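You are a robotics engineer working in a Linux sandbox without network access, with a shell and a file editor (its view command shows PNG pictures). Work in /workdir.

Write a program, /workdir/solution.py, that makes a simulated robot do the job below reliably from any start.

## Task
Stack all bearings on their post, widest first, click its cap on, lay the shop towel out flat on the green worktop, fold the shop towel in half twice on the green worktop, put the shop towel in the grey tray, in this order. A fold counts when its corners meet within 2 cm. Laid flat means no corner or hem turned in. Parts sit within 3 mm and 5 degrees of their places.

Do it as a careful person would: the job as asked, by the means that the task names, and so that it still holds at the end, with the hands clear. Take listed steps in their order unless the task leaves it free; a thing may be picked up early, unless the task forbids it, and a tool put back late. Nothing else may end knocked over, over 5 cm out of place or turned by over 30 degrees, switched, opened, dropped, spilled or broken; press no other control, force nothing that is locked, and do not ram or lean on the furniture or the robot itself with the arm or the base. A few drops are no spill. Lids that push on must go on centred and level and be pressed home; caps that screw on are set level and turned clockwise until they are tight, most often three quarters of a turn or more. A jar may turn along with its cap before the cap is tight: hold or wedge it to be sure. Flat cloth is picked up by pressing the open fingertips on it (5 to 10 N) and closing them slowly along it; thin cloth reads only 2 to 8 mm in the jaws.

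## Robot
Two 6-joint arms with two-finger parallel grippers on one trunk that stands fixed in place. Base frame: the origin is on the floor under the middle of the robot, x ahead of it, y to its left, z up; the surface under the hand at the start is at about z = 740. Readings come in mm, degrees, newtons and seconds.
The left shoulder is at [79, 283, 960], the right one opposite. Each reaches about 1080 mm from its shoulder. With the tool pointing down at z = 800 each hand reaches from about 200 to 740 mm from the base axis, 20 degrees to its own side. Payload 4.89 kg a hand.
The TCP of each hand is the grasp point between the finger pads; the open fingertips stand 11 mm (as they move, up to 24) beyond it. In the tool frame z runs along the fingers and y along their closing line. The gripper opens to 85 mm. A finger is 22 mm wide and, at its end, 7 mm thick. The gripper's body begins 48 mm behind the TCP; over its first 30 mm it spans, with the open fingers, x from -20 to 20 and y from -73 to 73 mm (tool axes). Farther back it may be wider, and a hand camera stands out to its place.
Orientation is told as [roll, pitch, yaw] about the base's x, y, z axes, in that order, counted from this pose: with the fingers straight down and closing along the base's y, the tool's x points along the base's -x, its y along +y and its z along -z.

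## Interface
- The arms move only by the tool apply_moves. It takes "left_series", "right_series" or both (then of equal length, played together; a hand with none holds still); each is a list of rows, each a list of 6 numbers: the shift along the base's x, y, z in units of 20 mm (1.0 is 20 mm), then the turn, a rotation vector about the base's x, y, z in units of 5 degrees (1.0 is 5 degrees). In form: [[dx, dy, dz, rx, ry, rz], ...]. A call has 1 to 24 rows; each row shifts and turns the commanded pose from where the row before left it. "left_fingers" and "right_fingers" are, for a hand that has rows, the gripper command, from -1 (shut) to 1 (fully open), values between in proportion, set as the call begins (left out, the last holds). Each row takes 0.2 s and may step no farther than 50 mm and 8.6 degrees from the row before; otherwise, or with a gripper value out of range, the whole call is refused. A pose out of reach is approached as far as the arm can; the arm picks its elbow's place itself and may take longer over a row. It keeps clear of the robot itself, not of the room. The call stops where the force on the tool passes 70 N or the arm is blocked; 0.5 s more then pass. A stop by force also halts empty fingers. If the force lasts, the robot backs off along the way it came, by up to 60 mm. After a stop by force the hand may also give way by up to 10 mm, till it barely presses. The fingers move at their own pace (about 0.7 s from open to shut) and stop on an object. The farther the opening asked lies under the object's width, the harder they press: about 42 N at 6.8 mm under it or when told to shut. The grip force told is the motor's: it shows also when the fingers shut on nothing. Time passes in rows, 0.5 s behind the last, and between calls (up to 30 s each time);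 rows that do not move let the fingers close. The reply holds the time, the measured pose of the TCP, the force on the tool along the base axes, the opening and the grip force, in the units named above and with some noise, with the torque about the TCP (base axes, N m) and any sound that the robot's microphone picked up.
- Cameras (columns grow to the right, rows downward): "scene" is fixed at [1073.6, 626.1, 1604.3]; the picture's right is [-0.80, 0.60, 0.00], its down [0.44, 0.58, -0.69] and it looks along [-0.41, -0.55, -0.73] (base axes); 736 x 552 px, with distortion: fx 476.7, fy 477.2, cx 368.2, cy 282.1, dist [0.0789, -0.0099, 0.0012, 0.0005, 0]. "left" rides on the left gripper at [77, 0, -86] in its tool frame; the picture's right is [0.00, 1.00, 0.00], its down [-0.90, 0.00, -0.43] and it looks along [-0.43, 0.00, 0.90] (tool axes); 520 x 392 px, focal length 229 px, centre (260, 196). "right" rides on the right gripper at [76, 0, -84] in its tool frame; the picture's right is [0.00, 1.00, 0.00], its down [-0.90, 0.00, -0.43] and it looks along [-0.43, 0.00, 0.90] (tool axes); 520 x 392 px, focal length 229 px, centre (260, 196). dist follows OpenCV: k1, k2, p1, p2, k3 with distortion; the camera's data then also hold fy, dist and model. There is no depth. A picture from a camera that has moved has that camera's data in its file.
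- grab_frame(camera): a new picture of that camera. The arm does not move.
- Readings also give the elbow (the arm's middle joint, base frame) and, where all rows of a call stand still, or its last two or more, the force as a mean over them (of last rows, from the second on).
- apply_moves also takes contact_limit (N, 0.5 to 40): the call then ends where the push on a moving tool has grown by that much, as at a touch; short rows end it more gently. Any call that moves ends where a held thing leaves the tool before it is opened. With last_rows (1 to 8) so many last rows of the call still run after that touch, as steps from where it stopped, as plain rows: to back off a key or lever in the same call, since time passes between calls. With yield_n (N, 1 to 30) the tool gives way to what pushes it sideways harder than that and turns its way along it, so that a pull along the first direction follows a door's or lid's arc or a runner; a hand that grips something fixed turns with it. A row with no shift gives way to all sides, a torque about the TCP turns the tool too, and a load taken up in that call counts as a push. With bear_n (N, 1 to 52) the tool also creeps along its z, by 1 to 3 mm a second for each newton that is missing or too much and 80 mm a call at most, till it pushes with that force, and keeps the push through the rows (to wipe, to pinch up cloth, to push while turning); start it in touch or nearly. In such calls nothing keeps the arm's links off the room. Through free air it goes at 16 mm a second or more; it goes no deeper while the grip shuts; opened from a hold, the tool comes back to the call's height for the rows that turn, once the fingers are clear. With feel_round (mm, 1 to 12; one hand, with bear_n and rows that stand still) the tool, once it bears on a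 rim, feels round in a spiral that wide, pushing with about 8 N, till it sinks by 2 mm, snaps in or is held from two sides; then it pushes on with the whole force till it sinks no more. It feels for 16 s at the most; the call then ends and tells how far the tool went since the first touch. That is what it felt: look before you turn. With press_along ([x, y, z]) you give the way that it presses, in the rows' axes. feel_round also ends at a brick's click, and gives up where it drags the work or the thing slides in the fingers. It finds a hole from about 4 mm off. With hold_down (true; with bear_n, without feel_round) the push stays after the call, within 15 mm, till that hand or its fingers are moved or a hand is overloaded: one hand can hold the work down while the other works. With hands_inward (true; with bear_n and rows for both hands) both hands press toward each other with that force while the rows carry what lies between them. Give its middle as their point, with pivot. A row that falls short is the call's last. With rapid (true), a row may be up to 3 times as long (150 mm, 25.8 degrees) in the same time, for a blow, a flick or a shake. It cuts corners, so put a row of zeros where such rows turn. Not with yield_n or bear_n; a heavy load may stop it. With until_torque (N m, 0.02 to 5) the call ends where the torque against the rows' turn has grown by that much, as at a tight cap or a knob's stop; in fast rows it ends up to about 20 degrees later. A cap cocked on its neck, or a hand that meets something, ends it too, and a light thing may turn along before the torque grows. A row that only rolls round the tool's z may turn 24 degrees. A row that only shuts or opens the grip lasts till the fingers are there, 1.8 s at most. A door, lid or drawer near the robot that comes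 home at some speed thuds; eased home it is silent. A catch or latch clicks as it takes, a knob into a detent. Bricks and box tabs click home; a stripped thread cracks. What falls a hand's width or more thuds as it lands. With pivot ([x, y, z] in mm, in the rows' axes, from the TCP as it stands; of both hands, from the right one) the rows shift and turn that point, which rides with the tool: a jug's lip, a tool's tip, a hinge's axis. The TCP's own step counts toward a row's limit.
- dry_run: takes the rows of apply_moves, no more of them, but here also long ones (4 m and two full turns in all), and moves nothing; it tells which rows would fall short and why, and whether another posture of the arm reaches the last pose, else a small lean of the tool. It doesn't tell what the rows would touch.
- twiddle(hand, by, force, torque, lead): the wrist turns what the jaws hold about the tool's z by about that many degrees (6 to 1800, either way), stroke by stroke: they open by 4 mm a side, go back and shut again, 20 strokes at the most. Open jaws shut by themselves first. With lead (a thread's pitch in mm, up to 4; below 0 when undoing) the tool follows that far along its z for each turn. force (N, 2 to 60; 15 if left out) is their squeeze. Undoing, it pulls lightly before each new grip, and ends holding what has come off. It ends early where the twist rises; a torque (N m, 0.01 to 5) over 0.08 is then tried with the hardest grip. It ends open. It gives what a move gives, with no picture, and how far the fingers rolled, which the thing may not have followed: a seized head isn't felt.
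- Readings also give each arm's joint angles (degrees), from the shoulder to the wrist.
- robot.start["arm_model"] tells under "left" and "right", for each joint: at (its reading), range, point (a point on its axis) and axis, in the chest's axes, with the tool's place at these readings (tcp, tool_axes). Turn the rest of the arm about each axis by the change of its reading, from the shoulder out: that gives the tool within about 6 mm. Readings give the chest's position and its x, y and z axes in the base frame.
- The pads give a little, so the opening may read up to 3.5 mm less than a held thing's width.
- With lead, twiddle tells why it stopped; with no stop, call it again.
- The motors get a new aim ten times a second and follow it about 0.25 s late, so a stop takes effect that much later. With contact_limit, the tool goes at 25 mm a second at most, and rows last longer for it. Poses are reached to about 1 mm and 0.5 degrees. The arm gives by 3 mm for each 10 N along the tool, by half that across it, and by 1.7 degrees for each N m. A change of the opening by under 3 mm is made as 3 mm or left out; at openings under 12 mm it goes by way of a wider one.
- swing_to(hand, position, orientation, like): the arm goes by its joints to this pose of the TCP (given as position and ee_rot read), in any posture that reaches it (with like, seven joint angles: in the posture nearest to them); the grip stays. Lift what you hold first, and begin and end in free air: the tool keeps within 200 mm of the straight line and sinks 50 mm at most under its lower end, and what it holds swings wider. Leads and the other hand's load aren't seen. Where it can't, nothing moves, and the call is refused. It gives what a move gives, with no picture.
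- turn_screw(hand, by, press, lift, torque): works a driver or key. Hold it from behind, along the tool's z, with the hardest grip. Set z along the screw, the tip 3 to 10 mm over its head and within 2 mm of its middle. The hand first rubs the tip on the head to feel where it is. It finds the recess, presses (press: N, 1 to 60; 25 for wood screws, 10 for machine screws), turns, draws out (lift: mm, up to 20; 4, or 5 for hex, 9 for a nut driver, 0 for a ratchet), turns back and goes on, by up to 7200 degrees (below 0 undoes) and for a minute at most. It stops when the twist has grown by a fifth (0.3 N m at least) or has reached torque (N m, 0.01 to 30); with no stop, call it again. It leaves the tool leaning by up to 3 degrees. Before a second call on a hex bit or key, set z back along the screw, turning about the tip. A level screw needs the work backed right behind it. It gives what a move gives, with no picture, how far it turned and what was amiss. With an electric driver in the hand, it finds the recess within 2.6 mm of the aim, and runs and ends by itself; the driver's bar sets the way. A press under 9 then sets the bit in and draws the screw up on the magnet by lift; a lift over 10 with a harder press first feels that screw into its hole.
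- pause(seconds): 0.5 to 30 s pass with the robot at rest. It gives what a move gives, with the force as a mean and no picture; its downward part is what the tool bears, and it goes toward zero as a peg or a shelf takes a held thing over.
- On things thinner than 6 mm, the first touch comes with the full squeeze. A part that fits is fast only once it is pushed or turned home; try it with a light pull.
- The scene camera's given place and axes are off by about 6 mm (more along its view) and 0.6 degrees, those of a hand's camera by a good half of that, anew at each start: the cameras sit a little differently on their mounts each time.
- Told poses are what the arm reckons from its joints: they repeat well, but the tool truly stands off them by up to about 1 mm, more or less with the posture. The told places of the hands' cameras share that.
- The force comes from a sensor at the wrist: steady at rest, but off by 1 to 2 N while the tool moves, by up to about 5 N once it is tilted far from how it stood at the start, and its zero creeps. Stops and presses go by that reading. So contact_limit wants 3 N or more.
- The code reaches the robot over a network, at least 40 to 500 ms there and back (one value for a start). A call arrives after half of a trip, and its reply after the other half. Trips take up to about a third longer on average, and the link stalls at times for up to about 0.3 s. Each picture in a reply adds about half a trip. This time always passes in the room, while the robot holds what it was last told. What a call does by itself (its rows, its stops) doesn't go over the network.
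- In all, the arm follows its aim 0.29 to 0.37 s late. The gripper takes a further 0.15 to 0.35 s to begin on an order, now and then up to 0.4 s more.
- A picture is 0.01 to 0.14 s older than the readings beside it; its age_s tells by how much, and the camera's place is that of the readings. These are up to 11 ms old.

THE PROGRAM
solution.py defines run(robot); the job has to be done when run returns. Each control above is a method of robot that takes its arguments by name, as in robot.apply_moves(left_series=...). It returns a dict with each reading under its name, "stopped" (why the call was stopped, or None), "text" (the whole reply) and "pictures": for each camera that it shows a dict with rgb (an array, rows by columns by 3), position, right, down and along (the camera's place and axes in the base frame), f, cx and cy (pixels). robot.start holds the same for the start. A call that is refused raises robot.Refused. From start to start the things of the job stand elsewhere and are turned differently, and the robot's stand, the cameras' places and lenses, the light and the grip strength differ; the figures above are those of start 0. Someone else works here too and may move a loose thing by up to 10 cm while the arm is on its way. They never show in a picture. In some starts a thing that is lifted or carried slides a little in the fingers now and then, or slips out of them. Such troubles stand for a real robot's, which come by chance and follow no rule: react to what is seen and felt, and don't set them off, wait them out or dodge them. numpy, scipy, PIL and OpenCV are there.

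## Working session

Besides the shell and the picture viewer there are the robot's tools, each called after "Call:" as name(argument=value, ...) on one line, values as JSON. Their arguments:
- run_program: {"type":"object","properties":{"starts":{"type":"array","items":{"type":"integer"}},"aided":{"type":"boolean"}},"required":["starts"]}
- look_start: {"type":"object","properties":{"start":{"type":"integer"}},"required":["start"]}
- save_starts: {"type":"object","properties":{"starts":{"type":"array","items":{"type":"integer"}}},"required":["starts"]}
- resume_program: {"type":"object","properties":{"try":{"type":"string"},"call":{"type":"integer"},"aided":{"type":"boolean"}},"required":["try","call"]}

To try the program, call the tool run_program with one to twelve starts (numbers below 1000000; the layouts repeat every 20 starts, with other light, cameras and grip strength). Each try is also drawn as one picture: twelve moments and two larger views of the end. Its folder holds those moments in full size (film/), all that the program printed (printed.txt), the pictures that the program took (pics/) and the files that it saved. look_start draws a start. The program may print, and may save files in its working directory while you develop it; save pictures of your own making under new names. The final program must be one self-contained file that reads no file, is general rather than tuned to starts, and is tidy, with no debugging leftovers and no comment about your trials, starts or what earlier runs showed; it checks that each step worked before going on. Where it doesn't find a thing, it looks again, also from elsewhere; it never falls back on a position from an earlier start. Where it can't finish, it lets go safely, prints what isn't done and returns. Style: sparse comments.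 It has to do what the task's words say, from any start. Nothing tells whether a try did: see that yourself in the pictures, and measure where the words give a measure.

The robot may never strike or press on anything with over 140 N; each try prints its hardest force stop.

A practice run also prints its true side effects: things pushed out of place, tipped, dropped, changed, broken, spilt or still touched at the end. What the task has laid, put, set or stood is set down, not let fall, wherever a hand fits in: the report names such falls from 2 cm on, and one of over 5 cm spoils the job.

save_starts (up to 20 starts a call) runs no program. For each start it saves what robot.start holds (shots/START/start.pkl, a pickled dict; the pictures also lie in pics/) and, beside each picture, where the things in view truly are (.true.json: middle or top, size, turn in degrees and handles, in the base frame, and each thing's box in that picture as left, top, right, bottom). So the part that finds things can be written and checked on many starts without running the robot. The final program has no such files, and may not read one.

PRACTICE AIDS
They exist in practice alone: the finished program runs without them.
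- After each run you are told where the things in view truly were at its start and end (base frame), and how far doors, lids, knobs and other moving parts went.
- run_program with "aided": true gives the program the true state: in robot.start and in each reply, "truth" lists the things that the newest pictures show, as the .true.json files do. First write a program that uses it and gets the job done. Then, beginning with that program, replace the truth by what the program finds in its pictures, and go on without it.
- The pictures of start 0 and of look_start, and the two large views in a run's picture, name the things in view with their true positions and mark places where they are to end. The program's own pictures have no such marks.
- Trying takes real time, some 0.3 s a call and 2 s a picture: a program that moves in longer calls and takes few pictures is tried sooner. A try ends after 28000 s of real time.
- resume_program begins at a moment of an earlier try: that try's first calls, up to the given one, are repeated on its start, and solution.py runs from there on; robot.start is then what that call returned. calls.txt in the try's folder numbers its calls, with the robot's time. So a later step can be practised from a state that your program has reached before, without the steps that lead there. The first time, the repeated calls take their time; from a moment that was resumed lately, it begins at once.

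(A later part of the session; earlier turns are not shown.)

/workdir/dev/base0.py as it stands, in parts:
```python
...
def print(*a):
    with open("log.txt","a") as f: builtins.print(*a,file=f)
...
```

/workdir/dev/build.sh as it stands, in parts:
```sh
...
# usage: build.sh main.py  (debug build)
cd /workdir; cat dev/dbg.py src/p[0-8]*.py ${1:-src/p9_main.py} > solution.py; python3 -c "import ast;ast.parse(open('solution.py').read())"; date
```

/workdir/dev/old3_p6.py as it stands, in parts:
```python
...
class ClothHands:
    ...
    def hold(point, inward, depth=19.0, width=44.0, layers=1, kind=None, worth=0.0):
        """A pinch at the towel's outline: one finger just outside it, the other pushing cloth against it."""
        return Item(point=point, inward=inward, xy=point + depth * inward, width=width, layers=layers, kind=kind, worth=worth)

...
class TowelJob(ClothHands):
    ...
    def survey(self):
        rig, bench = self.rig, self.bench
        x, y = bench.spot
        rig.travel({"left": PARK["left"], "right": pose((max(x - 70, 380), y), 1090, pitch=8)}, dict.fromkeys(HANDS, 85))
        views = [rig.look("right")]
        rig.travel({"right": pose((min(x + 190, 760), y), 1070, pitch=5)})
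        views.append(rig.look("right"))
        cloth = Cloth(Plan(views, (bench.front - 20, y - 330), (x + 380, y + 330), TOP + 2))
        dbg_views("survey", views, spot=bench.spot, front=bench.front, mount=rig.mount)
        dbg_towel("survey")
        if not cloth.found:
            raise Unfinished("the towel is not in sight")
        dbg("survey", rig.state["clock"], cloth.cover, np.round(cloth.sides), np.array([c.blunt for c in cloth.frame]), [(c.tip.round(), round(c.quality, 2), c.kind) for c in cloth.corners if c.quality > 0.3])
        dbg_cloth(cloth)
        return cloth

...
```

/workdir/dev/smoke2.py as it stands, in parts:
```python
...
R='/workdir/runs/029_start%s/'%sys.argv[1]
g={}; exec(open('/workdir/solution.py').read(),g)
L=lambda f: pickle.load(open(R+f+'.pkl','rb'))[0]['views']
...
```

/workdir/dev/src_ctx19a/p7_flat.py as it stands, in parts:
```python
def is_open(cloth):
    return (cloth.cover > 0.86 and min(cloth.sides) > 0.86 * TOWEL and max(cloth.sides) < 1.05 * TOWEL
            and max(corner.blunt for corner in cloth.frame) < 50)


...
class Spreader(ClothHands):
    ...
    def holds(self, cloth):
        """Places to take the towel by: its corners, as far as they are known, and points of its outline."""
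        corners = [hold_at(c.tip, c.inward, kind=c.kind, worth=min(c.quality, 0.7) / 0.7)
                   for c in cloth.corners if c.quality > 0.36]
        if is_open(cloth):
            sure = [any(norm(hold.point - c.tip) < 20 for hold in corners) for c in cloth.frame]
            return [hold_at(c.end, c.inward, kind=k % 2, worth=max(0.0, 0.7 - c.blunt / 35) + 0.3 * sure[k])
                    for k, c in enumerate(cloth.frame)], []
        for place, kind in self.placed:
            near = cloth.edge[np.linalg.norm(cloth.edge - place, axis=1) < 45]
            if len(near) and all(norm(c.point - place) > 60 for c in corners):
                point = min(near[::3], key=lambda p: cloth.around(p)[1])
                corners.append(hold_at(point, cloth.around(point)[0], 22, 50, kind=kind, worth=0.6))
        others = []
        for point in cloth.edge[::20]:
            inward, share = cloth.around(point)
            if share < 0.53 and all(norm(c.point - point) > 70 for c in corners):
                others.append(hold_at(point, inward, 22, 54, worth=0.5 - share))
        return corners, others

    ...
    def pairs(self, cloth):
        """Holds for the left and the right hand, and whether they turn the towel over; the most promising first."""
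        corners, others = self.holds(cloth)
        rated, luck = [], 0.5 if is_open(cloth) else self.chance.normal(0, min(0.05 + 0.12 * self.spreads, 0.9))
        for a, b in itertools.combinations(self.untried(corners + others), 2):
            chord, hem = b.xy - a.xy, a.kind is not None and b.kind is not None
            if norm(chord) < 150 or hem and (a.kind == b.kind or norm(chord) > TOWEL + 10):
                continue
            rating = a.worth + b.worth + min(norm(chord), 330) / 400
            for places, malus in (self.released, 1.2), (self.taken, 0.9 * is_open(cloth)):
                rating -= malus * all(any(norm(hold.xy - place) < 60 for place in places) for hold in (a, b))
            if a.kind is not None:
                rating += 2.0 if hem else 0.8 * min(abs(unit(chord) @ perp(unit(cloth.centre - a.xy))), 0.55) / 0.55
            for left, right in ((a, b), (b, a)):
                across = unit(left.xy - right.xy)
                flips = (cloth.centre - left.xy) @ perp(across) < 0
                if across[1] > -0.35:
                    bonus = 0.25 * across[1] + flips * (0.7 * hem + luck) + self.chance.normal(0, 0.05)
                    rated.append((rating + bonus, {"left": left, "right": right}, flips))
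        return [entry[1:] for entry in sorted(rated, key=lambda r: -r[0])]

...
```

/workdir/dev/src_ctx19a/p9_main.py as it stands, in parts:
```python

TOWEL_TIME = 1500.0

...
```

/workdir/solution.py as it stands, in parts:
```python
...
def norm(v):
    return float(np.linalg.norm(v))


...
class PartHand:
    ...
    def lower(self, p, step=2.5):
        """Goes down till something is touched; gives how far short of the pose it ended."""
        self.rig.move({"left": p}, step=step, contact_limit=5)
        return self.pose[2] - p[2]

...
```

```bash
cd /workdir; python - <<'E'
import re
p='src/p7_flat.py'; s=open(p).read()
s=s.replace("if c.quality > 0.36]","if c.quality > 0.3]")
old="""        rated, luck = [], 0.5 if is_open(cloth) else self.chance.normal(0, min(0.05 + 0.12 * self.spreads, 0.9))
"""
new="""        rated, luck = [], 0.5
        if not is_open(cloth):
            luck = self.chance.normal(-0.5 * (cloth.cover < 0.35), min(0.05 + 0.12 * self.spreads, 0.9))
"""
assert old in s; s=s.replace(old,new)
old="""            for places, malus in (self.released, 1.2), (self.taken, 0.9 * is_open(cloth)):
                rating -= malus * all(any(norm(hold.xy - place) < 60 for place in places) for hold in (a, b))
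"""
new="""            for places, radius, malus in (self.released, 60 if hem else 170, 1.2), (self.taken, 60, 0.9 * is_open(cloth)):
                rating -= malus * all(any(norm(hold.xy - place) < radius for place in places) for hold in (a, b))
"""
assert old in s; s=s.replace(old,new)
open(p,'w').write(s)
p='src/p9_main.py'; s=open(p).read()
s=s.replace("TOWEL_TIME = 1500.0","TOWEL_TIME = 1700.0")
open(p,'w').write(s)
E
cat > dev/final.py <<'E'
"""Builds the final solution.py from src/, without the development calls."""
import ast, glob, re, sys
text = "".join(open(f).read().rstrip("\n") + "\n" for f in sorted(glob.glob("/workdir/src/p[0-9]*.py")))
text = "".join(l for l in text.splitlines(True) if not re.match(r"\s*dbg\w*\(", l))
assert "dbg" not in text and "_COUNT" not in text and "truth" not in text.lower()
text = re.sub(r"\n{4,}", "\n\n\n", text)
ast.parse(text)
open(sys.argv[1] if len(sys.argv) > 1 else "/workdir/solution.py", "w").write(text)
print(len(text.splitlines()), "lines")
E
python dev/final.py /tmp/final.py; python -m pyflakes /tmp/final.py 2>&1 | head; sed -n 240,860p /tmp/final.py
```

```text
2048 lines
python3.13: No module named pyflakes
# Edges of a finger pad in the tool frame: their ends, and the side that looks brighter.
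PAD_EDGES = (((11.2, 43.95, -23), (11.2, 43.95, 8), (0, 1, 0)),
             ((11.2, 49.17, -23), (11.2, 49.17, -3), (0, -1, 0)),
             ((11.2, 45.2, -26.45), (11.2, 48.0, -26.45), (0, 0, 1)),
             ((-7, 42.5, 10.72), (7, 42.5, 10.72), (0, 0, 1)),
             ((-10.48, 42.5, -20), (-10.48, 42.5, 6), (-1, 0, 0)))
# Half of the gripper's outline in its camera's picture, from the middle column: shut and open.
GRIPPER = np.array([[(0, 350), (0, 350), (0, 208), (-32, 208), (-82, 270), (-262, 378), (-262, 400)],
                    [(0, 350), (-68, 350), (-66, 215), (-108, 215), (-160, 276), (-262, 294), (-262, 400)]])
WORKTOP_GREEN = (0.79, 1.0, 0.8)


def slope(image, pixels, normals):
    """How much an image rises over one pixel along the normals."""
    ends = [pixels + way * normals for way in (0.5, -0.5)]
    high, low = (ndimage.map_coordinates(image, [p[..., 1], p[..., 0]], order=3, mode="nearest", prefilter=False)
                 for p in ends)
    return high - low


class View:
    """A picture from a hand camera, with the geometry to go between pixels and the base frame."""

    def __init__(self, picture, tool, opening):
        self.picture, self.tool, self.opening = picture, tool, opening
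        self.rgb = np.asarray(picture["rgb"])
        self.cache = None
        self.free = np.pad(np.full(np.subtract(self.rgb.shape[:2], 2), 255, np.uint8), 1)
        half = (GRIPPER[0] + min(1.0, opening / 84) * (GRIPPER[1] - GRIPPER[0])).astype(int)
        cv2.fillPoly(self.free, [np.vstack([half, half[::-1] * (-1, 1)]) + (260, 0)], 0)
        self.focal = np.array([picture["f"], picture.get("fy", picture["f"])], float)
        self.centre = np.array([picture["cx"], picture["cy"]], float) - 0.5
        self.origin = np.array(picture["position"], float)
        self.frame = np.array([picture["right"], picture["down"], picture["along"]], float)

    def remounted(self, mount):
        """The same picture for a camera shifted (mm) and turned (degrees) in its own axes."""
        view = View(self.picture, self.tool, self.opening)
        view.origin = view.origin + mount[:3] @ view.frame
        view.frame = Rotation.from_rotvec(mount[3:], degrees=True).as_matrix().T @ view.frame
        return view

    def mount_error(self):
        """How the camera sits on its mount, from the edges of the fully open finger pads in the picture."""
        points, along, brighter = [], [], []
        for mirror in (np.array([1, 1, 1]), np.array([1, -1, 1])):
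            for a, b, normal in PAD_EDGES:
                for point in np.linspace(a, b, 7):
                    points.append(self.tool[:3] + axes(self.tool) @ (point * mirror))
                    along.append(axes(self.tool) @ (unit(np.subtract(b, a)) * mirror))
                    brighter.append(axes(self.tool) @ (normal * mirror))
        points = np.array(points)
        pixels = self.project(points)
        normals = np.array([unit(perp(t)) for t in self.project(points + along) - pixels])
        normals *= np.sign(((self.project(points + brighter) - pixels) * normals).sum(1))[:, None]
        grey = cv2.GaussianBlur(self.rgb.astype(np.float32).mean(-1), (0, 0), 0.7)
        shifts = np.array(list(itertools.product(range(-20, 21), repeat=2)))
        for finger in np.split(np.arange(len(points)), 2):
            fits = np.clip(slope(grey, pixels[finger] + shifts[:, None], normals[finger]), -8, 8).sum(1)
            pixels[finger] += shifts[fits.argmax()]
        mount = np.zeros(6)
        for reach in (2.5, 1.5, 1.5):
            steps = np.arange(-reach, reach + 0.01, 0.05)
            profile = slope(grey, pixels[:, None] + steps[:, None] * normals[:, None], normals[:, None])
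            peak = profile.argmax(1)
            clear = (peak > 0) & (peak < len(steps) - 1) & (profile.max(1) > 2.5)
            seen = pixels + steps[peak][:, None] * normals

            def misfit(m):
                off = ((self.remounted(m).project(points) - seen) * normals).sum(1)
                return np.r_[off[clear] / 0.4, m / (2.5, 2.5, 4.5, 0.22, 0.22, 0.22)]

            mount = least_squares(misfit, mount, loss="soft_l1").x
            pixels = self.remounted(mount).project(points)
        return mount * (clear.mean() > 0.75)

    def balance(self):
        """Gains of red, green and blue that give the worktop its usual colour."""
        green = greens(self.rgb) & (self.free > 0)
        if green.mean() < 0.03:
            return np.ones(3)
        gain = np.array(WORKTOP_GREEN) / np.median(self.rgb[green], 0)
        return gain / gain.mean()

    def project(self, points):
        local = (np.asarray(points, float) - self.origin) @ self.frame.T
        return self.centre + self.focal * local[..., :2] / np.maximum(local[..., 2:], 1e-3)

    def on_plane(self, pixels, z):
        flat = (np.asarray(pixels, float) - self.centre) / self.focal
        rays = np.concatenate([flat, np.ones_like(flat[..., :1])], -1) @ self.frame
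        return self.origin + rays * ((z - self.origin[2]) / np.minimum(rays[..., 2:], -1e-3))

    def hide(self, point, radius):
        """Leaves a held thing out of the picture."""
        size = radius * self.focal[0] / norm(point - self.origin)
        cv2.circle(self.free, [int(v) for v in self.project(point)], int(size), 0, -1)
        self.cache = None

    def tones(self):
        """Smoothed logarithms of the colours; not a number where the gripper is in the way."""
        if self.cache is None:
            self.cache = np.log(cv2.GaussianBlur(self.rgb.astype(np.float32), (0, 0), 0.6) + 30)
            self.cache[self.free == 0] = np.nan
        return self.cache

    def sample(self, points, image=None, mode=cv2.INTER_LINEAR):
        pixels = np.clip(self.project(points), -9, 2000).astype(np.float32)
        return cv2.remap(self.rgb if image is None else image, pixels[..., 0], pixels[..., 1], mode, None, cv2.BORDER_REPLICATE)


class Plan:
    """A top view of a level plane, put together from views; rows run along x, columns along y."""

    def __init__(self, views, low, high, z, scale=1.0):
        self.views, self.low, self.z, self.scale = views, np.array(low, float), z, scale
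        grid = np.meshgrid(*(np.arange(a, b, scale) for a, b in zip(low, high)), indexing="ij")
        points = np.stack([*grid, np.full(grid[0].shape, float(z))], -1).astype(np.float32)
        total = np.zeros(points.shape, np.float32)
        weight = np.zeros(points.shape[:2], np.float32)
        for view in views:
            fade = np.clip(cv2.distanceTransform(view.free, cv2.DIST_L2, 3) / 12, 0, 1)
            near = (300 / np.linalg.norm(points - view.origin, axis=-1)) ** 24
            share = (view.sample(points, fade) ** 3 * near).astype(np.float32)
            total += share[..., None] * view.sample(points, mode=cv2.INTER_CUBIC)
            weight += share
        self.seen = weight > 1e-20
        self.rgb = total / np.maximum(weight, 1e-20)[..., None]

    def place(self, cells):
        return self.low + np.asarray(cells, float) * self.scale

    def cell(self, xy):
        return (np.asarray(xy, float) - self.low) / self.scale

    def values(self, image, xy):
        cells = self.cell(xy)
        return ndimage.map_coordinates(image, [cells[..., 0], cells[..., 1]], order=1, output=float)

    def outline(self, mask):
        contours = cv2.findContours(mask.astype(np.uint8), cv2.RETR_EXTERNAL, cv2.CHAIN_APPROX_NONE)[0]
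        return self.place(max(contours, key=cv2.contourArea)[:, 0, ::-1])


def chroma(rgb, blur=1.0):
    """Red against green, green against blue (both as shares of the brightness), and the brightness."""
    f = cv2.GaussianBlur(np.asarray(rgb, np.float32), (0, 0), blur)
    light = f.sum(-1) + 15
    return (f[..., 0] - f[..., 1]) / light, (f[..., 1] - f[..., 2]) / light, light / 3


def greens(rgb):
    red, yellow, _ = chroma(rgb)
    return (yellow - red > 0.07) & (red < -0.015) & (yellow > 0.01)


def morph(mask, operation, size):
    disc = cv2.getStructuringElement(cv2.MORPH_ELLIPSE, (int(size) | 1, int(size) | 1))
    return cv2.morphologyEx(mask.astype(np.uint8), operation, disc) > 0


def largest(mask):
    labels, count = ndimage.label(mask)
    if count == 0:
        return mask
    return labels == 1 + np.argmax(np.bincount(labels.ravel())[1:])


def rectangle(points):
    """The smallest rectangle round the points: middle, unit axes (the first nearest to x), sides."""
    centre, sides, angle = cv2.minAreaRect(np.asarray(points, np.float32))
    first = direction(wrap(angle, 90))
    if abs(first @ direction(angle)) < 0.7:
        sides = sides[::-1]
    return Item(centre=np.array(centre), axes=np.array([first, perp(first)]), sides=np.array(sides))


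def edge_strength(view, points, normals, reach=0.0):
    """The colour step across runs of four points of each guessed outline; not a number where hidden."""
    half = max(reach, 0.8 * norm(points[0].mean(0) - view.origin) / view.focal[0])
    step = view.sample(points + half * normals, view.tones()) - view.sample(points - half * normals, view.tones())
    return np.sqrt(np.linalg.norm(step.reshape(len(points), -1, 4, 3).mean(2), axis=-1))


def support(strengths):
    """The mean strength along each guess, lower where little of it is seen."""
    strengths = np.hstack(strengths)
    return np.nansum(strengths, 1) / np.maximum(np.isfinite(strengths).sum(1), 24)


def climb(score, start, spread, rounds=12, count=150):
    """A random search that closes in on the best guess; gives it and its score."""
    chance = np.random.default_rng(0)
    middle, cloud = np.array(start, float), np.diag(np.square(spread)) + 1e-9
    best = middle
    for _ in range(rounds):
        guesses = np.vstack([best, middle, chance.multivariate_normal(middle, cloud, count, check_valid="ignore")])
        values = score(guesses)
        good = guesses[np.argsort(-values)[:count // 12]]
        cloud = 0.25 * cloud + 0.75 * (good - middle).T @ (good - middle) / len(good)
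        middle, best = good.mean(0), good[0]
    return best, float(values.max())
# Each seal's look is given in logarithms: red over green, green over blue, brightness.
BEARINGS = [Item(name=name + "-sealed bearing", width=width, bore=bore, height=height, seal=seal)
            for name, width, bore, height, seal in (
                ("white", 55, 30, 13, (0.01, 0.02, 5.6)), ("black", 52, 25, 15, (0.04, 0.05, 4.6)),
                ("blue", 47, 20, 14, (-0.18, -0.3, 5.0)), ("red", 40, 17, 12, (0.58, 0.08, 4.95)),
                ("green", 35, 15, 11, (-0.22, 0.2, 4.8)), ("orange", 32, 12, 10, (0.33, 0.36, 5.25)),
                ("brown", 26, 10, 8, (0.15, 0.1, 4.95)))]
CAP = Item(name="cap", width=24, height=18)
POST = Item(width=80, foot=14, tip=96, outline=((40, 0), (28, 42), (20, 65), (16, 102)))
BOARD = Item(sides=np.array([320.0, 210.0]), height=9)
TRAY = Item(sides=np.array([271.0, 271.0]), height=34, floor=4)
DECK = TOP + BOARD.height
RIM = TOP + TRAY.height


def spokes(normals, count=32):
    """Unit vectors all round each normal."""
    u = np.cross(np.where(abs(normals[:, 1:2]) < 0.9, (0, 1, 0), (1, 0, 0)), normals)
    u /= np.linalg.norm(u, axis=1, keepdims=True)
    angles = np.linspace(0, 2 * np.pi, count, endpoint=False)[:, None]
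    return u[:, None] * np.cos(angles) + np.cross(normals, u)[:, None] * np.sin(angles)


def leaning(slopes):
    normals = np.c_[slopes, np.ones(len(slopes))]
    return normals / np.linalg.norm(normals, axis=1, keepdims=True)


def face_support(views, part, guesses):
    """How well a bearing's four circles and its seal show, for guesses of the middle and slope of its face."""
    radii = (part.bore + (part.width - part.bore) * np.array([0, 0.28, 0.715, 1])) / 2 + (0.7, 0, 0, -0.5)
    round_about = spokes(leaning(guesses[:, 3:]))
    out = np.tile(round_about, (1, 4, 1))
    points = guesses[:, None, :3] + np.repeat(radii, 32)[:, None] * out
    seal = guesses[:, None, :3] + radii[1:3].mean() * round_about
    tones = np.hstack([view.sample(seal, view.tones()) for view in views])
    looks = np.dstack([-np.diff(tones), tones.mean(-1)])
    likeness = np.clip(0.5 - np.linalg.norm((looks - part.seal) * (1, 1, 0.3), axis=-1), 0, 0.42)
    return support([edge_strength(view, points, out) for view in views]) + 0.8 * support([likeness])


def fit_face(views, part, top, spread, normal=UP, rounds=12):
    """The middle and the normal of a bearing's upper face near a guess, and how clearly it shows."""
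    shift, rise, tilt = spread
    start, spread = np.r_[top, normal[:2] / normal[2]], np.array([shift, shift, rise, tilt, tilt])
    best, score = climb(lambda guesses: face_support(views, part, guesses)
                        - 0.002 * np.square((guesses - start) / spread).sum(1), start, spread, rounds)
    normal = leaning(best[None, 3:])[0]
    return Item(part=part, top=best[:3], foot=best[:3] - part.height * normal, normal=normal, score=score)


def round_spots(views, low, high, count):
    """Places that circular edges run round, the clearest first."""
    offsets = np.arange(-27, 28)[:, None] + 1j * np.arange(-27, 28)
    kernel = np.exp(-2j * np.angle(offsets)) * ((abs(offsets) > 3) & (abs(offsets) < 27)) / (abs(offsets) + 3)
    heat = 0
    for view in views:
        plan = Plan([view], low, high, DECK + 11)
        tones = np.log(cv2.GaussianBlur(plan.rgb, (0, 0), 0.7) + 30)
        edges = ((np.gradient(tones, axis=0) + 1j * np.gradient(tones, axis=1)) ** 2).sum(-1)
        edges *= morph(plan.seen, cv2.MORPH_ERODE, 7) / np.sqrt(abs(edges) + 0.002)
        heat = np.maximum(heat, ndimage.gaussian_filter(fftconvolve(edges, kernel, "same").real, 1.0))
    peaks = np.argwhere((heat == ndimage.maximum_filter(heat, 31)) & (heat > 2.0))
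    return plan.place(sorted(peaks, key=lambda cell: -heat[tuple(cell)])[:count])


COMPASS = np.array([direction(angle) for angle in range(0, 360, 15)])


def cap_patch(view, near, within, least=0.4):
    """The cap's yellow patch in a view: where it lies, and how far it extends each way in pixels; or None."""
    tones = np.log(cv2.GaussianBlur(view.rgb.astype(np.float32), (0, 0), 0.6) + 15)
    yellow, red = tones[..., 1] - tones[..., 2], tones[..., 0] - tones[..., 1]
    labels, count = ndimage.label(morph((yellow > least) & (red > -0.05) & (red < 0.11 + 0.3 * yellow), cv2.MORPH_OPEN, 3))
    for label in 1 + np.argsort(-np.bincount(labels.ravel(), minlength=count + 1)[1:])[:8]:
        patch = labels == label
        place = view.on_plane(np.argwhere(patch).mean(0)[::-1], near[2])
        area = patch.sum() * (norm(place - view.origin) / view.focal[0]) ** 2
        about = morph(patch, cv2.MORPH_DILATE, 7)
        if norm(place - near) < within and 230 < area < 1100 and (view.free[patch] > 0).mean() > 0.8:
            blue = np.exp(-yellow)
< truncated lines 286-332 >
...at is seen best."""
    view, way = max(itertools.product(views, (1, -1)), key=lambda c: c[1] * unit(c[0].origin - cap.centre) @ cap.normal)
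    end = cap.centre + way * CAP.height / 2 * cap.normal
    light = view.sample(end + np.array([1.5, 3.0, 6.5, 8.0])[:, None, None] * spokes(cap.normal[None]), view.tones())
    light = light[..., :2].mean(-1)
    contrast = np.nanmean(abs(light[:2] - np.nanmedian(light[2:])))
    return cap_at(cap.centre, cap.normal * (-way if contrast > 0.09 else way), cap.misfit)


def fit_post(views, place, spread=1.5):
    """Where the post's blue foot stands near a guess of the middle of its top, and how clearly its rim shows."""
    out = spokes(UP[None], 64)

    def score(guesses):
        rim = np.c_[guesses, np.full(len(guesses), place[2] - 0.5)][:, None] + POST.width / 2 * out
        steps = []
        for view in views:
            points = rim - (POST.foot - 1) * UP * (((view.origin - rim) * out).sum(-1, keepdims=True) > 0)
            half = 1.0 * norm(place - view.origin) / view.focal[0]
            step = view.sample(points + half * out, view.tones()) - view.sample(points - half * out, view.tones())
            steps.append(np.clip(step[..., 0] - step[..., 2], 0, None))
        return support(steps)

    best, clarity = climb(score, place[:2], (spread, spread), 8)
    return np.r_[best, place[2]], clarity


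def blue_disc(plan):
    """The middle of the patch that looks most like the post's foot."""
    red, yellow, _ = chroma(plan.rgb)
    blue = (red + yellow < -0.015) & (yellow < 0.01) & plan.seen
    reach = int(62 / plan.scale)
    radius = plan.scale * np.hypot(*np.ogrid[-reach:reach + 1, -reach:reach + 1])
    kernel = 1.0 * ((radius > 24) & (radius < POST.width / 2)) - 0.5 * ((radius > 44) & (radius < 62))
    heat = fftconvolve(blue * 1.0, kernel, "same")
    return plan.place(np.unravel_index(heat.argmax(), heat.shape))


def box_support(views, box, guesses, reach=6):
    """How well a box stands out from the green for guesses [x, y, yaw]; where the towel adjoins, it does not count."""
    along = np.linspace(-0.45, 0.45, 20)[:, None]
    normals = np.repeat([(1, 0), (0, 1), (-1, 0), (0, -1)], 20, 0)
    outline = (normals / 2 + np.tile(along, (4, 1)) * normals[:, ::-1]) * box.sides
    turn = np.exp(1j * np.radians(guesses[:, 2:]))
    points, out = (guesses[:, :2] @ (1, 1j))[:, None] + turn * (outline @ (1, 1j)), turn * (normals @ (1, 1j))
    points = np.dstack([points.real, points.imag, np.full(points.shape, TOP)])
    out = np.dstack([out.real, out.imag, 0 * out.real])
    steps = []
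    for view in views:
        edge = points + box.height * UP * (((view.origin - points) * out).sum(-1, keepdims=True) < 0)
        beyond, within = (view.sample(edge + way * reach * out, view.tones()) for way in (1, -1))
        step = np.clip((beyond - within) @ (-1.0, 1.2, -0.2), -0.1, 0.24)
        red = [tones[..., 0] - tones[..., 1] > 0.25 for tones in (beyond, within)]
        steps.append(np.where(red[0], np.nan, step * ~red[1]))
    return support(steps)


def fit_box(views, box, guesses):
    """The place of a box of known size, near the best of the guesses."""
    best = guesses[box_support(views, box, guesses, 16).argmax()]
    for reach in (12, 5, 2):
        best = climb(lambda boxes: box_support(views, box, boxes, reach), best, (reach, reach, reach / 3), 6)[0]
    first = direction(best[2])
    return Item(centre=best[:2], axes=np.array([first, perp(first)]), sides=box.sides, yaw=best[2],
                score=box_support(views, box, best[None])[0])


def outside(box, xy):
    """How far places lie outside a rectangle; below zero within it."""
    beyond = abs((np.asarray(xy)[..., :2] - box.centre) @ box.axes.T) - box.sides / 2
    return np.linalg.norm(np.maximum(beyond, 0), axis=-1) + np.minimum(beyond.max(-1), 0)


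def overview(rig, shift=0.0):
    """Views of the whole worktop from both hands."""
    views = []
    for left, right, pitch in (((500, 330), (500, -130), 18), ((720, 170), (720, -330), -6), ((480, 60), (500, -560), 18)):
        stands = {"left": pose(left, 1100, 0, pitch), "right": pose(right, 1100, 0, pitch)}
        rig.travel({hand: shifted(p, -abs(shift), shift, -abs(shift)) for hand, p in stands.items()}, WIDE_OPEN)
        for hand in HANDS:
            rig.calibrate(hand)
            views.append(rig.look(hand))
    return views


class Bench:
    """Where the worktop and the fixed things on it are, from an overview."""

    def __init__(self, views):
        area = (120, -1000), (1150, 700), TOP, 2.0
        self.plan = plan = Plan(views, *area)
        bare = largest(morph(np.any([greens(Plan([view], *area).rgb) for view in views], 0), cv2.MORPH_OPEN, 5))
        if bare.sum() < 4e4:
            raise Unfinished("the green worktop is not in sight")
        cells = np.argwhere(bare)
        rows, columns = bare[bare.sum(1) > 100], bare[:, bare.sum(0) > 100]
        near = plan.place((np.percentile(columns.argmax(0), 25), np.percentile(rows.argmax(1), 25)))
        far = plan.place((cells[:, 0].max(), rows.shape[1] - np.percentile(rows[:, ::-1].argmax(1), 25)))
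        self.front = near[0]
        self.worktop = Item(centre=(near + far) / 2, axes=np.eye(2), sides=far - near)
        self.places = plan.place(np.moveaxis(np.indices(bare.shape), 0, -1))
        covered = ~bare & morph(plan.seen, cv2.MORPH_ERODE, 7) & (outside(self.worktop, self.places) < -6)
        red, yellow, _ = chroma(plan.rgb, 2)
        warmth = red + yellow - np.median((red + yellow)[bare])
        towel = morph((red > 0.1) & (yellow < 0.5 * red), cv2.MORPH_OPEN, 3)
        towel = morph(largest(morph(towel, cv2.MORPH_CLOSE, 11)), cv2.MORPH_DILATE, 25)
        self.board = fit_box(views, BOARD, self.guesses(covered & ~towel & (warmth > 0.085) & (yellow > 0.05)))
        self.tray = fit_box(views, TRAY, self.guesses(covered & (abs(warmth - 0.03) < 0.05)))
        other = covered & ~towel & (outside(self.board, self.places) > 45) & (outside(self.tray, self.places) > 15)
        self.room = 2.0 * ndimage.distance_transform_edt(~morph(other, cv2.MORPH_OPEN, 9))
        self.post = None
        self.find_post(views)

    def guesses(self, mask):
        mask = ndimage.binary_fill_holes(largest(morph(mask, cv2.MORPH_OPEN, 5)))
        if mask.sum() < 4000:
            raise Unfinished("the board or the tray is not in sight")
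        steps = range(-120, 121, 20)
        return np.r_[rectangle(self.places[mask]).centre, 0] + list(itertools.product(steps, steps, range(0, 180, 9)))

    def floor(self, xy):
        return DECK if outside(self.board, xy) < 0 else TOP + TRAY.floor * (outside(self.tray, xy) < 0)

    def find_tray(self, views):
        """Notes the tray's new place and gives True, if the views show that it was moved."""
        known = np.r_[self.tray.centre, self.tray.yaw]
        steps = range(-112, 113, 16)
        near, far = (fit_box(views, TRAY, known + np.array(list(offsets)))
                     for offsets in ([(0, 0, 0)], itertools.product(steps, steps, range(-42, 43, 7))))
        found = max(near, far, key=lambda fit: fit.score)
        moved = found.score > max(0.12, box_support(views, TRAY, known[None])[0] + 0.05)
        if moved:
            self.tray = found
        return moved

    def find_post(self, views):
        """Notes the middle of the top of the post's foot, if the views show it."""
        low = np.maximum(self.board.centre - 270, (self.front, -999))
        guesses = [blue_disc(Plan(views, low, self.board.centre + 270, DECK + POST.foot, 1.5))]
        guesses += [] if self.post is None else [self.post[:2]]
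        post, clarity = max((fit_post(views, np.r_[xy, self.floor(xy) + POST.foot], 3.0) for xy in guesses), key=lambda fit: fit[1])
        if clarity > 0.12:
            self.post = post
        elif self.post is None:
            raise Unfinished("the post is not in sight")
        return clarity > 0.12

    def gap(self, p, opening, loose=(), post=True):
        """How far a hand at this pose keeps off the things on the worktop; loose ones are (place, radius, top)."""
        pads = [(x, way * (opening / 2 + 3.5), tip_reach(opening) - back, 4)
                for way in (1, -1) for x in (-7, 0, 7) for back in (4, 16, 30)]
        shape = np.vstack([pads, HAND_BALLS[1:]])
        middles = p[:3] + shape[:, :3] @ axes(p).T
        xy = middles[:, :2]
        if post:
            loose = [*loose, *((self.post, radius, self.post[2] + top) for radius, top in POST.outline)]
        things = [(outside(self.board, xy), DECK), (abs(outside(self.tray, xy) + 3) - 3, RIM),
                  (self.plan.values(self.room, xy) + 0.5, TOP + 60),
                  *((np.linalg.norm(xy - place[:2], axis=1) - radius, top) for place, radius, top in loose)]
        return min((np.hypot(np.maximum(aside, 0), np.maximum(middles[:, 2] - top, 0)) - shape[:, 3]).min()
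                   for aside, top in things)

    def clearance(self, xy):
        """How far places on the worktop lie from the things on it and from its edge."""
        return np.min([outside(self.board, xy), outside(self.tray, xy), -outside(self.worktop, xy),
                       self.plan.values(self.room, xy)], 0)

    def place_for(self, x, outline):
        """A place for an outline between board and tray, as far toward the robot's middle as a margin allows."""
        edges = np.vstack([np.linspace(a, b, 20) for a, b in zip(outline, np.roll(outline, 1, 0))])
        places = [np.array([x, y]) for y in np.arange(self.tray.centre[1] + 170, self.board.centre[1] - 140)]
        return max(places, key=lambda place: min(self.clearance(place + edges).min(), 40) - 0.02 * abs(place[1]))


def find_bench(rig):
    """Looks the worktop over, from other places if need be."""
    for shift in (0, 50):
        try:
            return Bench(overview(rig, shift))
        except Unfinished:
            continue
    return Bench(overview(rig, -70))
SAFE = TOP + 174
PITCH = 33.0
DOWN = [0.0, 0.0, -1.0]


class PartHand:
    """What the left hand does with small rigid parts. It holds them aslant, so that the post passes its palm."""

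    def __init__(self, rig, bench):
        self.rig, self.bench = rig, bench
        self.loose = []

    @property
    def pose(self):
        return self.rig.pose("left")

    def rise(self):
        for _ in range(2):
            if self.pose[2] < SAFE - 6:
                self.rig.move({"left": at_height(self.pose, SAFE)})

    def go(self, p, opening=None):
        """Up, across above the post, and down."""
        self.rise()
        if not self.rig.travel({"left": at_height(p, max(p[2], SAFE))}, opening and {"left": opening}):
            return False
        return p[2] > SAFE - 1 or self.rig.move({"left": p}) and self.rig.arrived({"left": p})

    def reaches(self, *poses):
        if any(abs(p[5] - self.rig.neutral_yaw("left", p)) > 165 for p in poses):
            return False
        return self.rig.reaches({"left": [at_height(self.pose, max(SAFE, self.pose[2])), at_height(poses[0], SAFE), *poses]})

    def lower(self, p, step=2.5):
        """Goes down till something is touched; gives how far short of the pose it ended."""
        self.rig.move({"left": p}, step=step, contact_limit=5)
        return self.pose[2] - p[2]

    def press(self, force, **options):
        self.rig.stay(["left"], 6, bear_n=force, press_along=DOWN, **options)

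    def look(self):
        view = self.rig.look("left")
        return view

    def holds(self, part):
        return -2.2 < self.rig.opening("left") - part.width < 1.5

    def release(self, part):
        self.rig.grip({"left": part.width + 12})
        self.rise()

    def scan(self, stands):
        """Views from high above these places, or from as near to them as the arm gets."""
        views = []
        for x, y in stands:
            self.go(pose((min(x + 39, 830), y), SAFE + 2, pitch=np.interp(x, (740, 790), (22, 8))), 85)
            views.append(self.look())
        return views

    def close_views(self, top, yaws=(0, -45, 45, -90, 90, -135, 135), stands=((0, PITCH), (0, 0))):
        """Views of a part from near by, one from above and one aslant."""
        for height, yaw in itertools.product((35, 90, 150), yaws):
            poses = [by_tips(top[:2] - back * direction(yaw), top[2] + height, yaw, pitch) for back, pitch in stands]
            if all(self.bench.gap(p, 85) > 8 for p in np.linspace(poses[0], poses[-1], 3)) and self.reaches(*poses):
                if self.go(poses[0], 85):
                    views = [self.look()] + [self.look() for p in poses[1:] if self.rig.move({"left": p})]
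                    if not self.rig.reaches({"left": at_height(self.pose, SAFE)}):
                        self.rig.move({"left": poses[0]})
                    return views
        return []

    def settled(self, found):
        """A part that lies nearly level is taken to lie on the board or the worktop."""
        floor = min((DECK, TOP), key=lambda z: abs(z - found.foot[2] - 1))
        if slant(found.normal) < 6 and abs(floor - found.foot[2] - 1) < 5:
            found.foot, found.normal = np.r_[(found.foot + found.top)[:2] / 2, floor], UP
            found.top = found.foot + found.part.height * UP
        return found

    @staticmethod
    def grasp(found, yaw, pitch, lift):
        """The pose in which the pads' lowest corners stand a little above a part's underside."""
        tool = axes(pose((0, 0), 0, yaw, pitch))
        offset = np.r_[2 * direction(yaw), lift] - tool @ (-11, 0, tip_reach(found.part.width))
        tilt = Rotation.from_rotvec(slant(found.normal) * unit(np.cross(UP, found.normal)), degrees=True).as_matrix()
        return oriented(found.foot + tilt @ offset, tilt @ tool, yaw)

    def best_grasp(self, poses, width, post=True):
        """The reachable pose, and the opening, that keep best off the other things."""
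        rated = []
        for p, spare in itertools.product(poses, (13, 7)):
            gap = min(self.bench.gap(shifted(p, dz=dz), width + spare, self.loose, post) for dz in (0, 6))
            room = min(self.bench.gap(shifted(p, dz=6), width + spare, self.loose, post), 7)
            if gap > 0.3 and p[4] < 60:
                rating = room + 0.35 * spare - 25 * abs(axes(p)[2, 1]) - 0.008 * abs(p[5]) - 0.03 * abs(p[4] - 25)
                rated.append((rating + self.chance.normal(0, 0.3), p, width + spare))
        for _, p, opening in sorted(rated, key=lambda entry: -entry[0])[:30]:
            if self.reaches(p):
                return p, opening
        return None

    def take(self, part, p, opening, still_there):
        """Goes down round a part, makes sure that it has not been moved, and lifts it."""
        if not self.go(shifted(p, dz=32), opening):
            return False
        short = self.lower(p, step=4)
        shift = still_there(self.look()) if short < 3.5 else None
        if shift is not None:
            if short > 0.8 or norm(shift) > 1.2:
```

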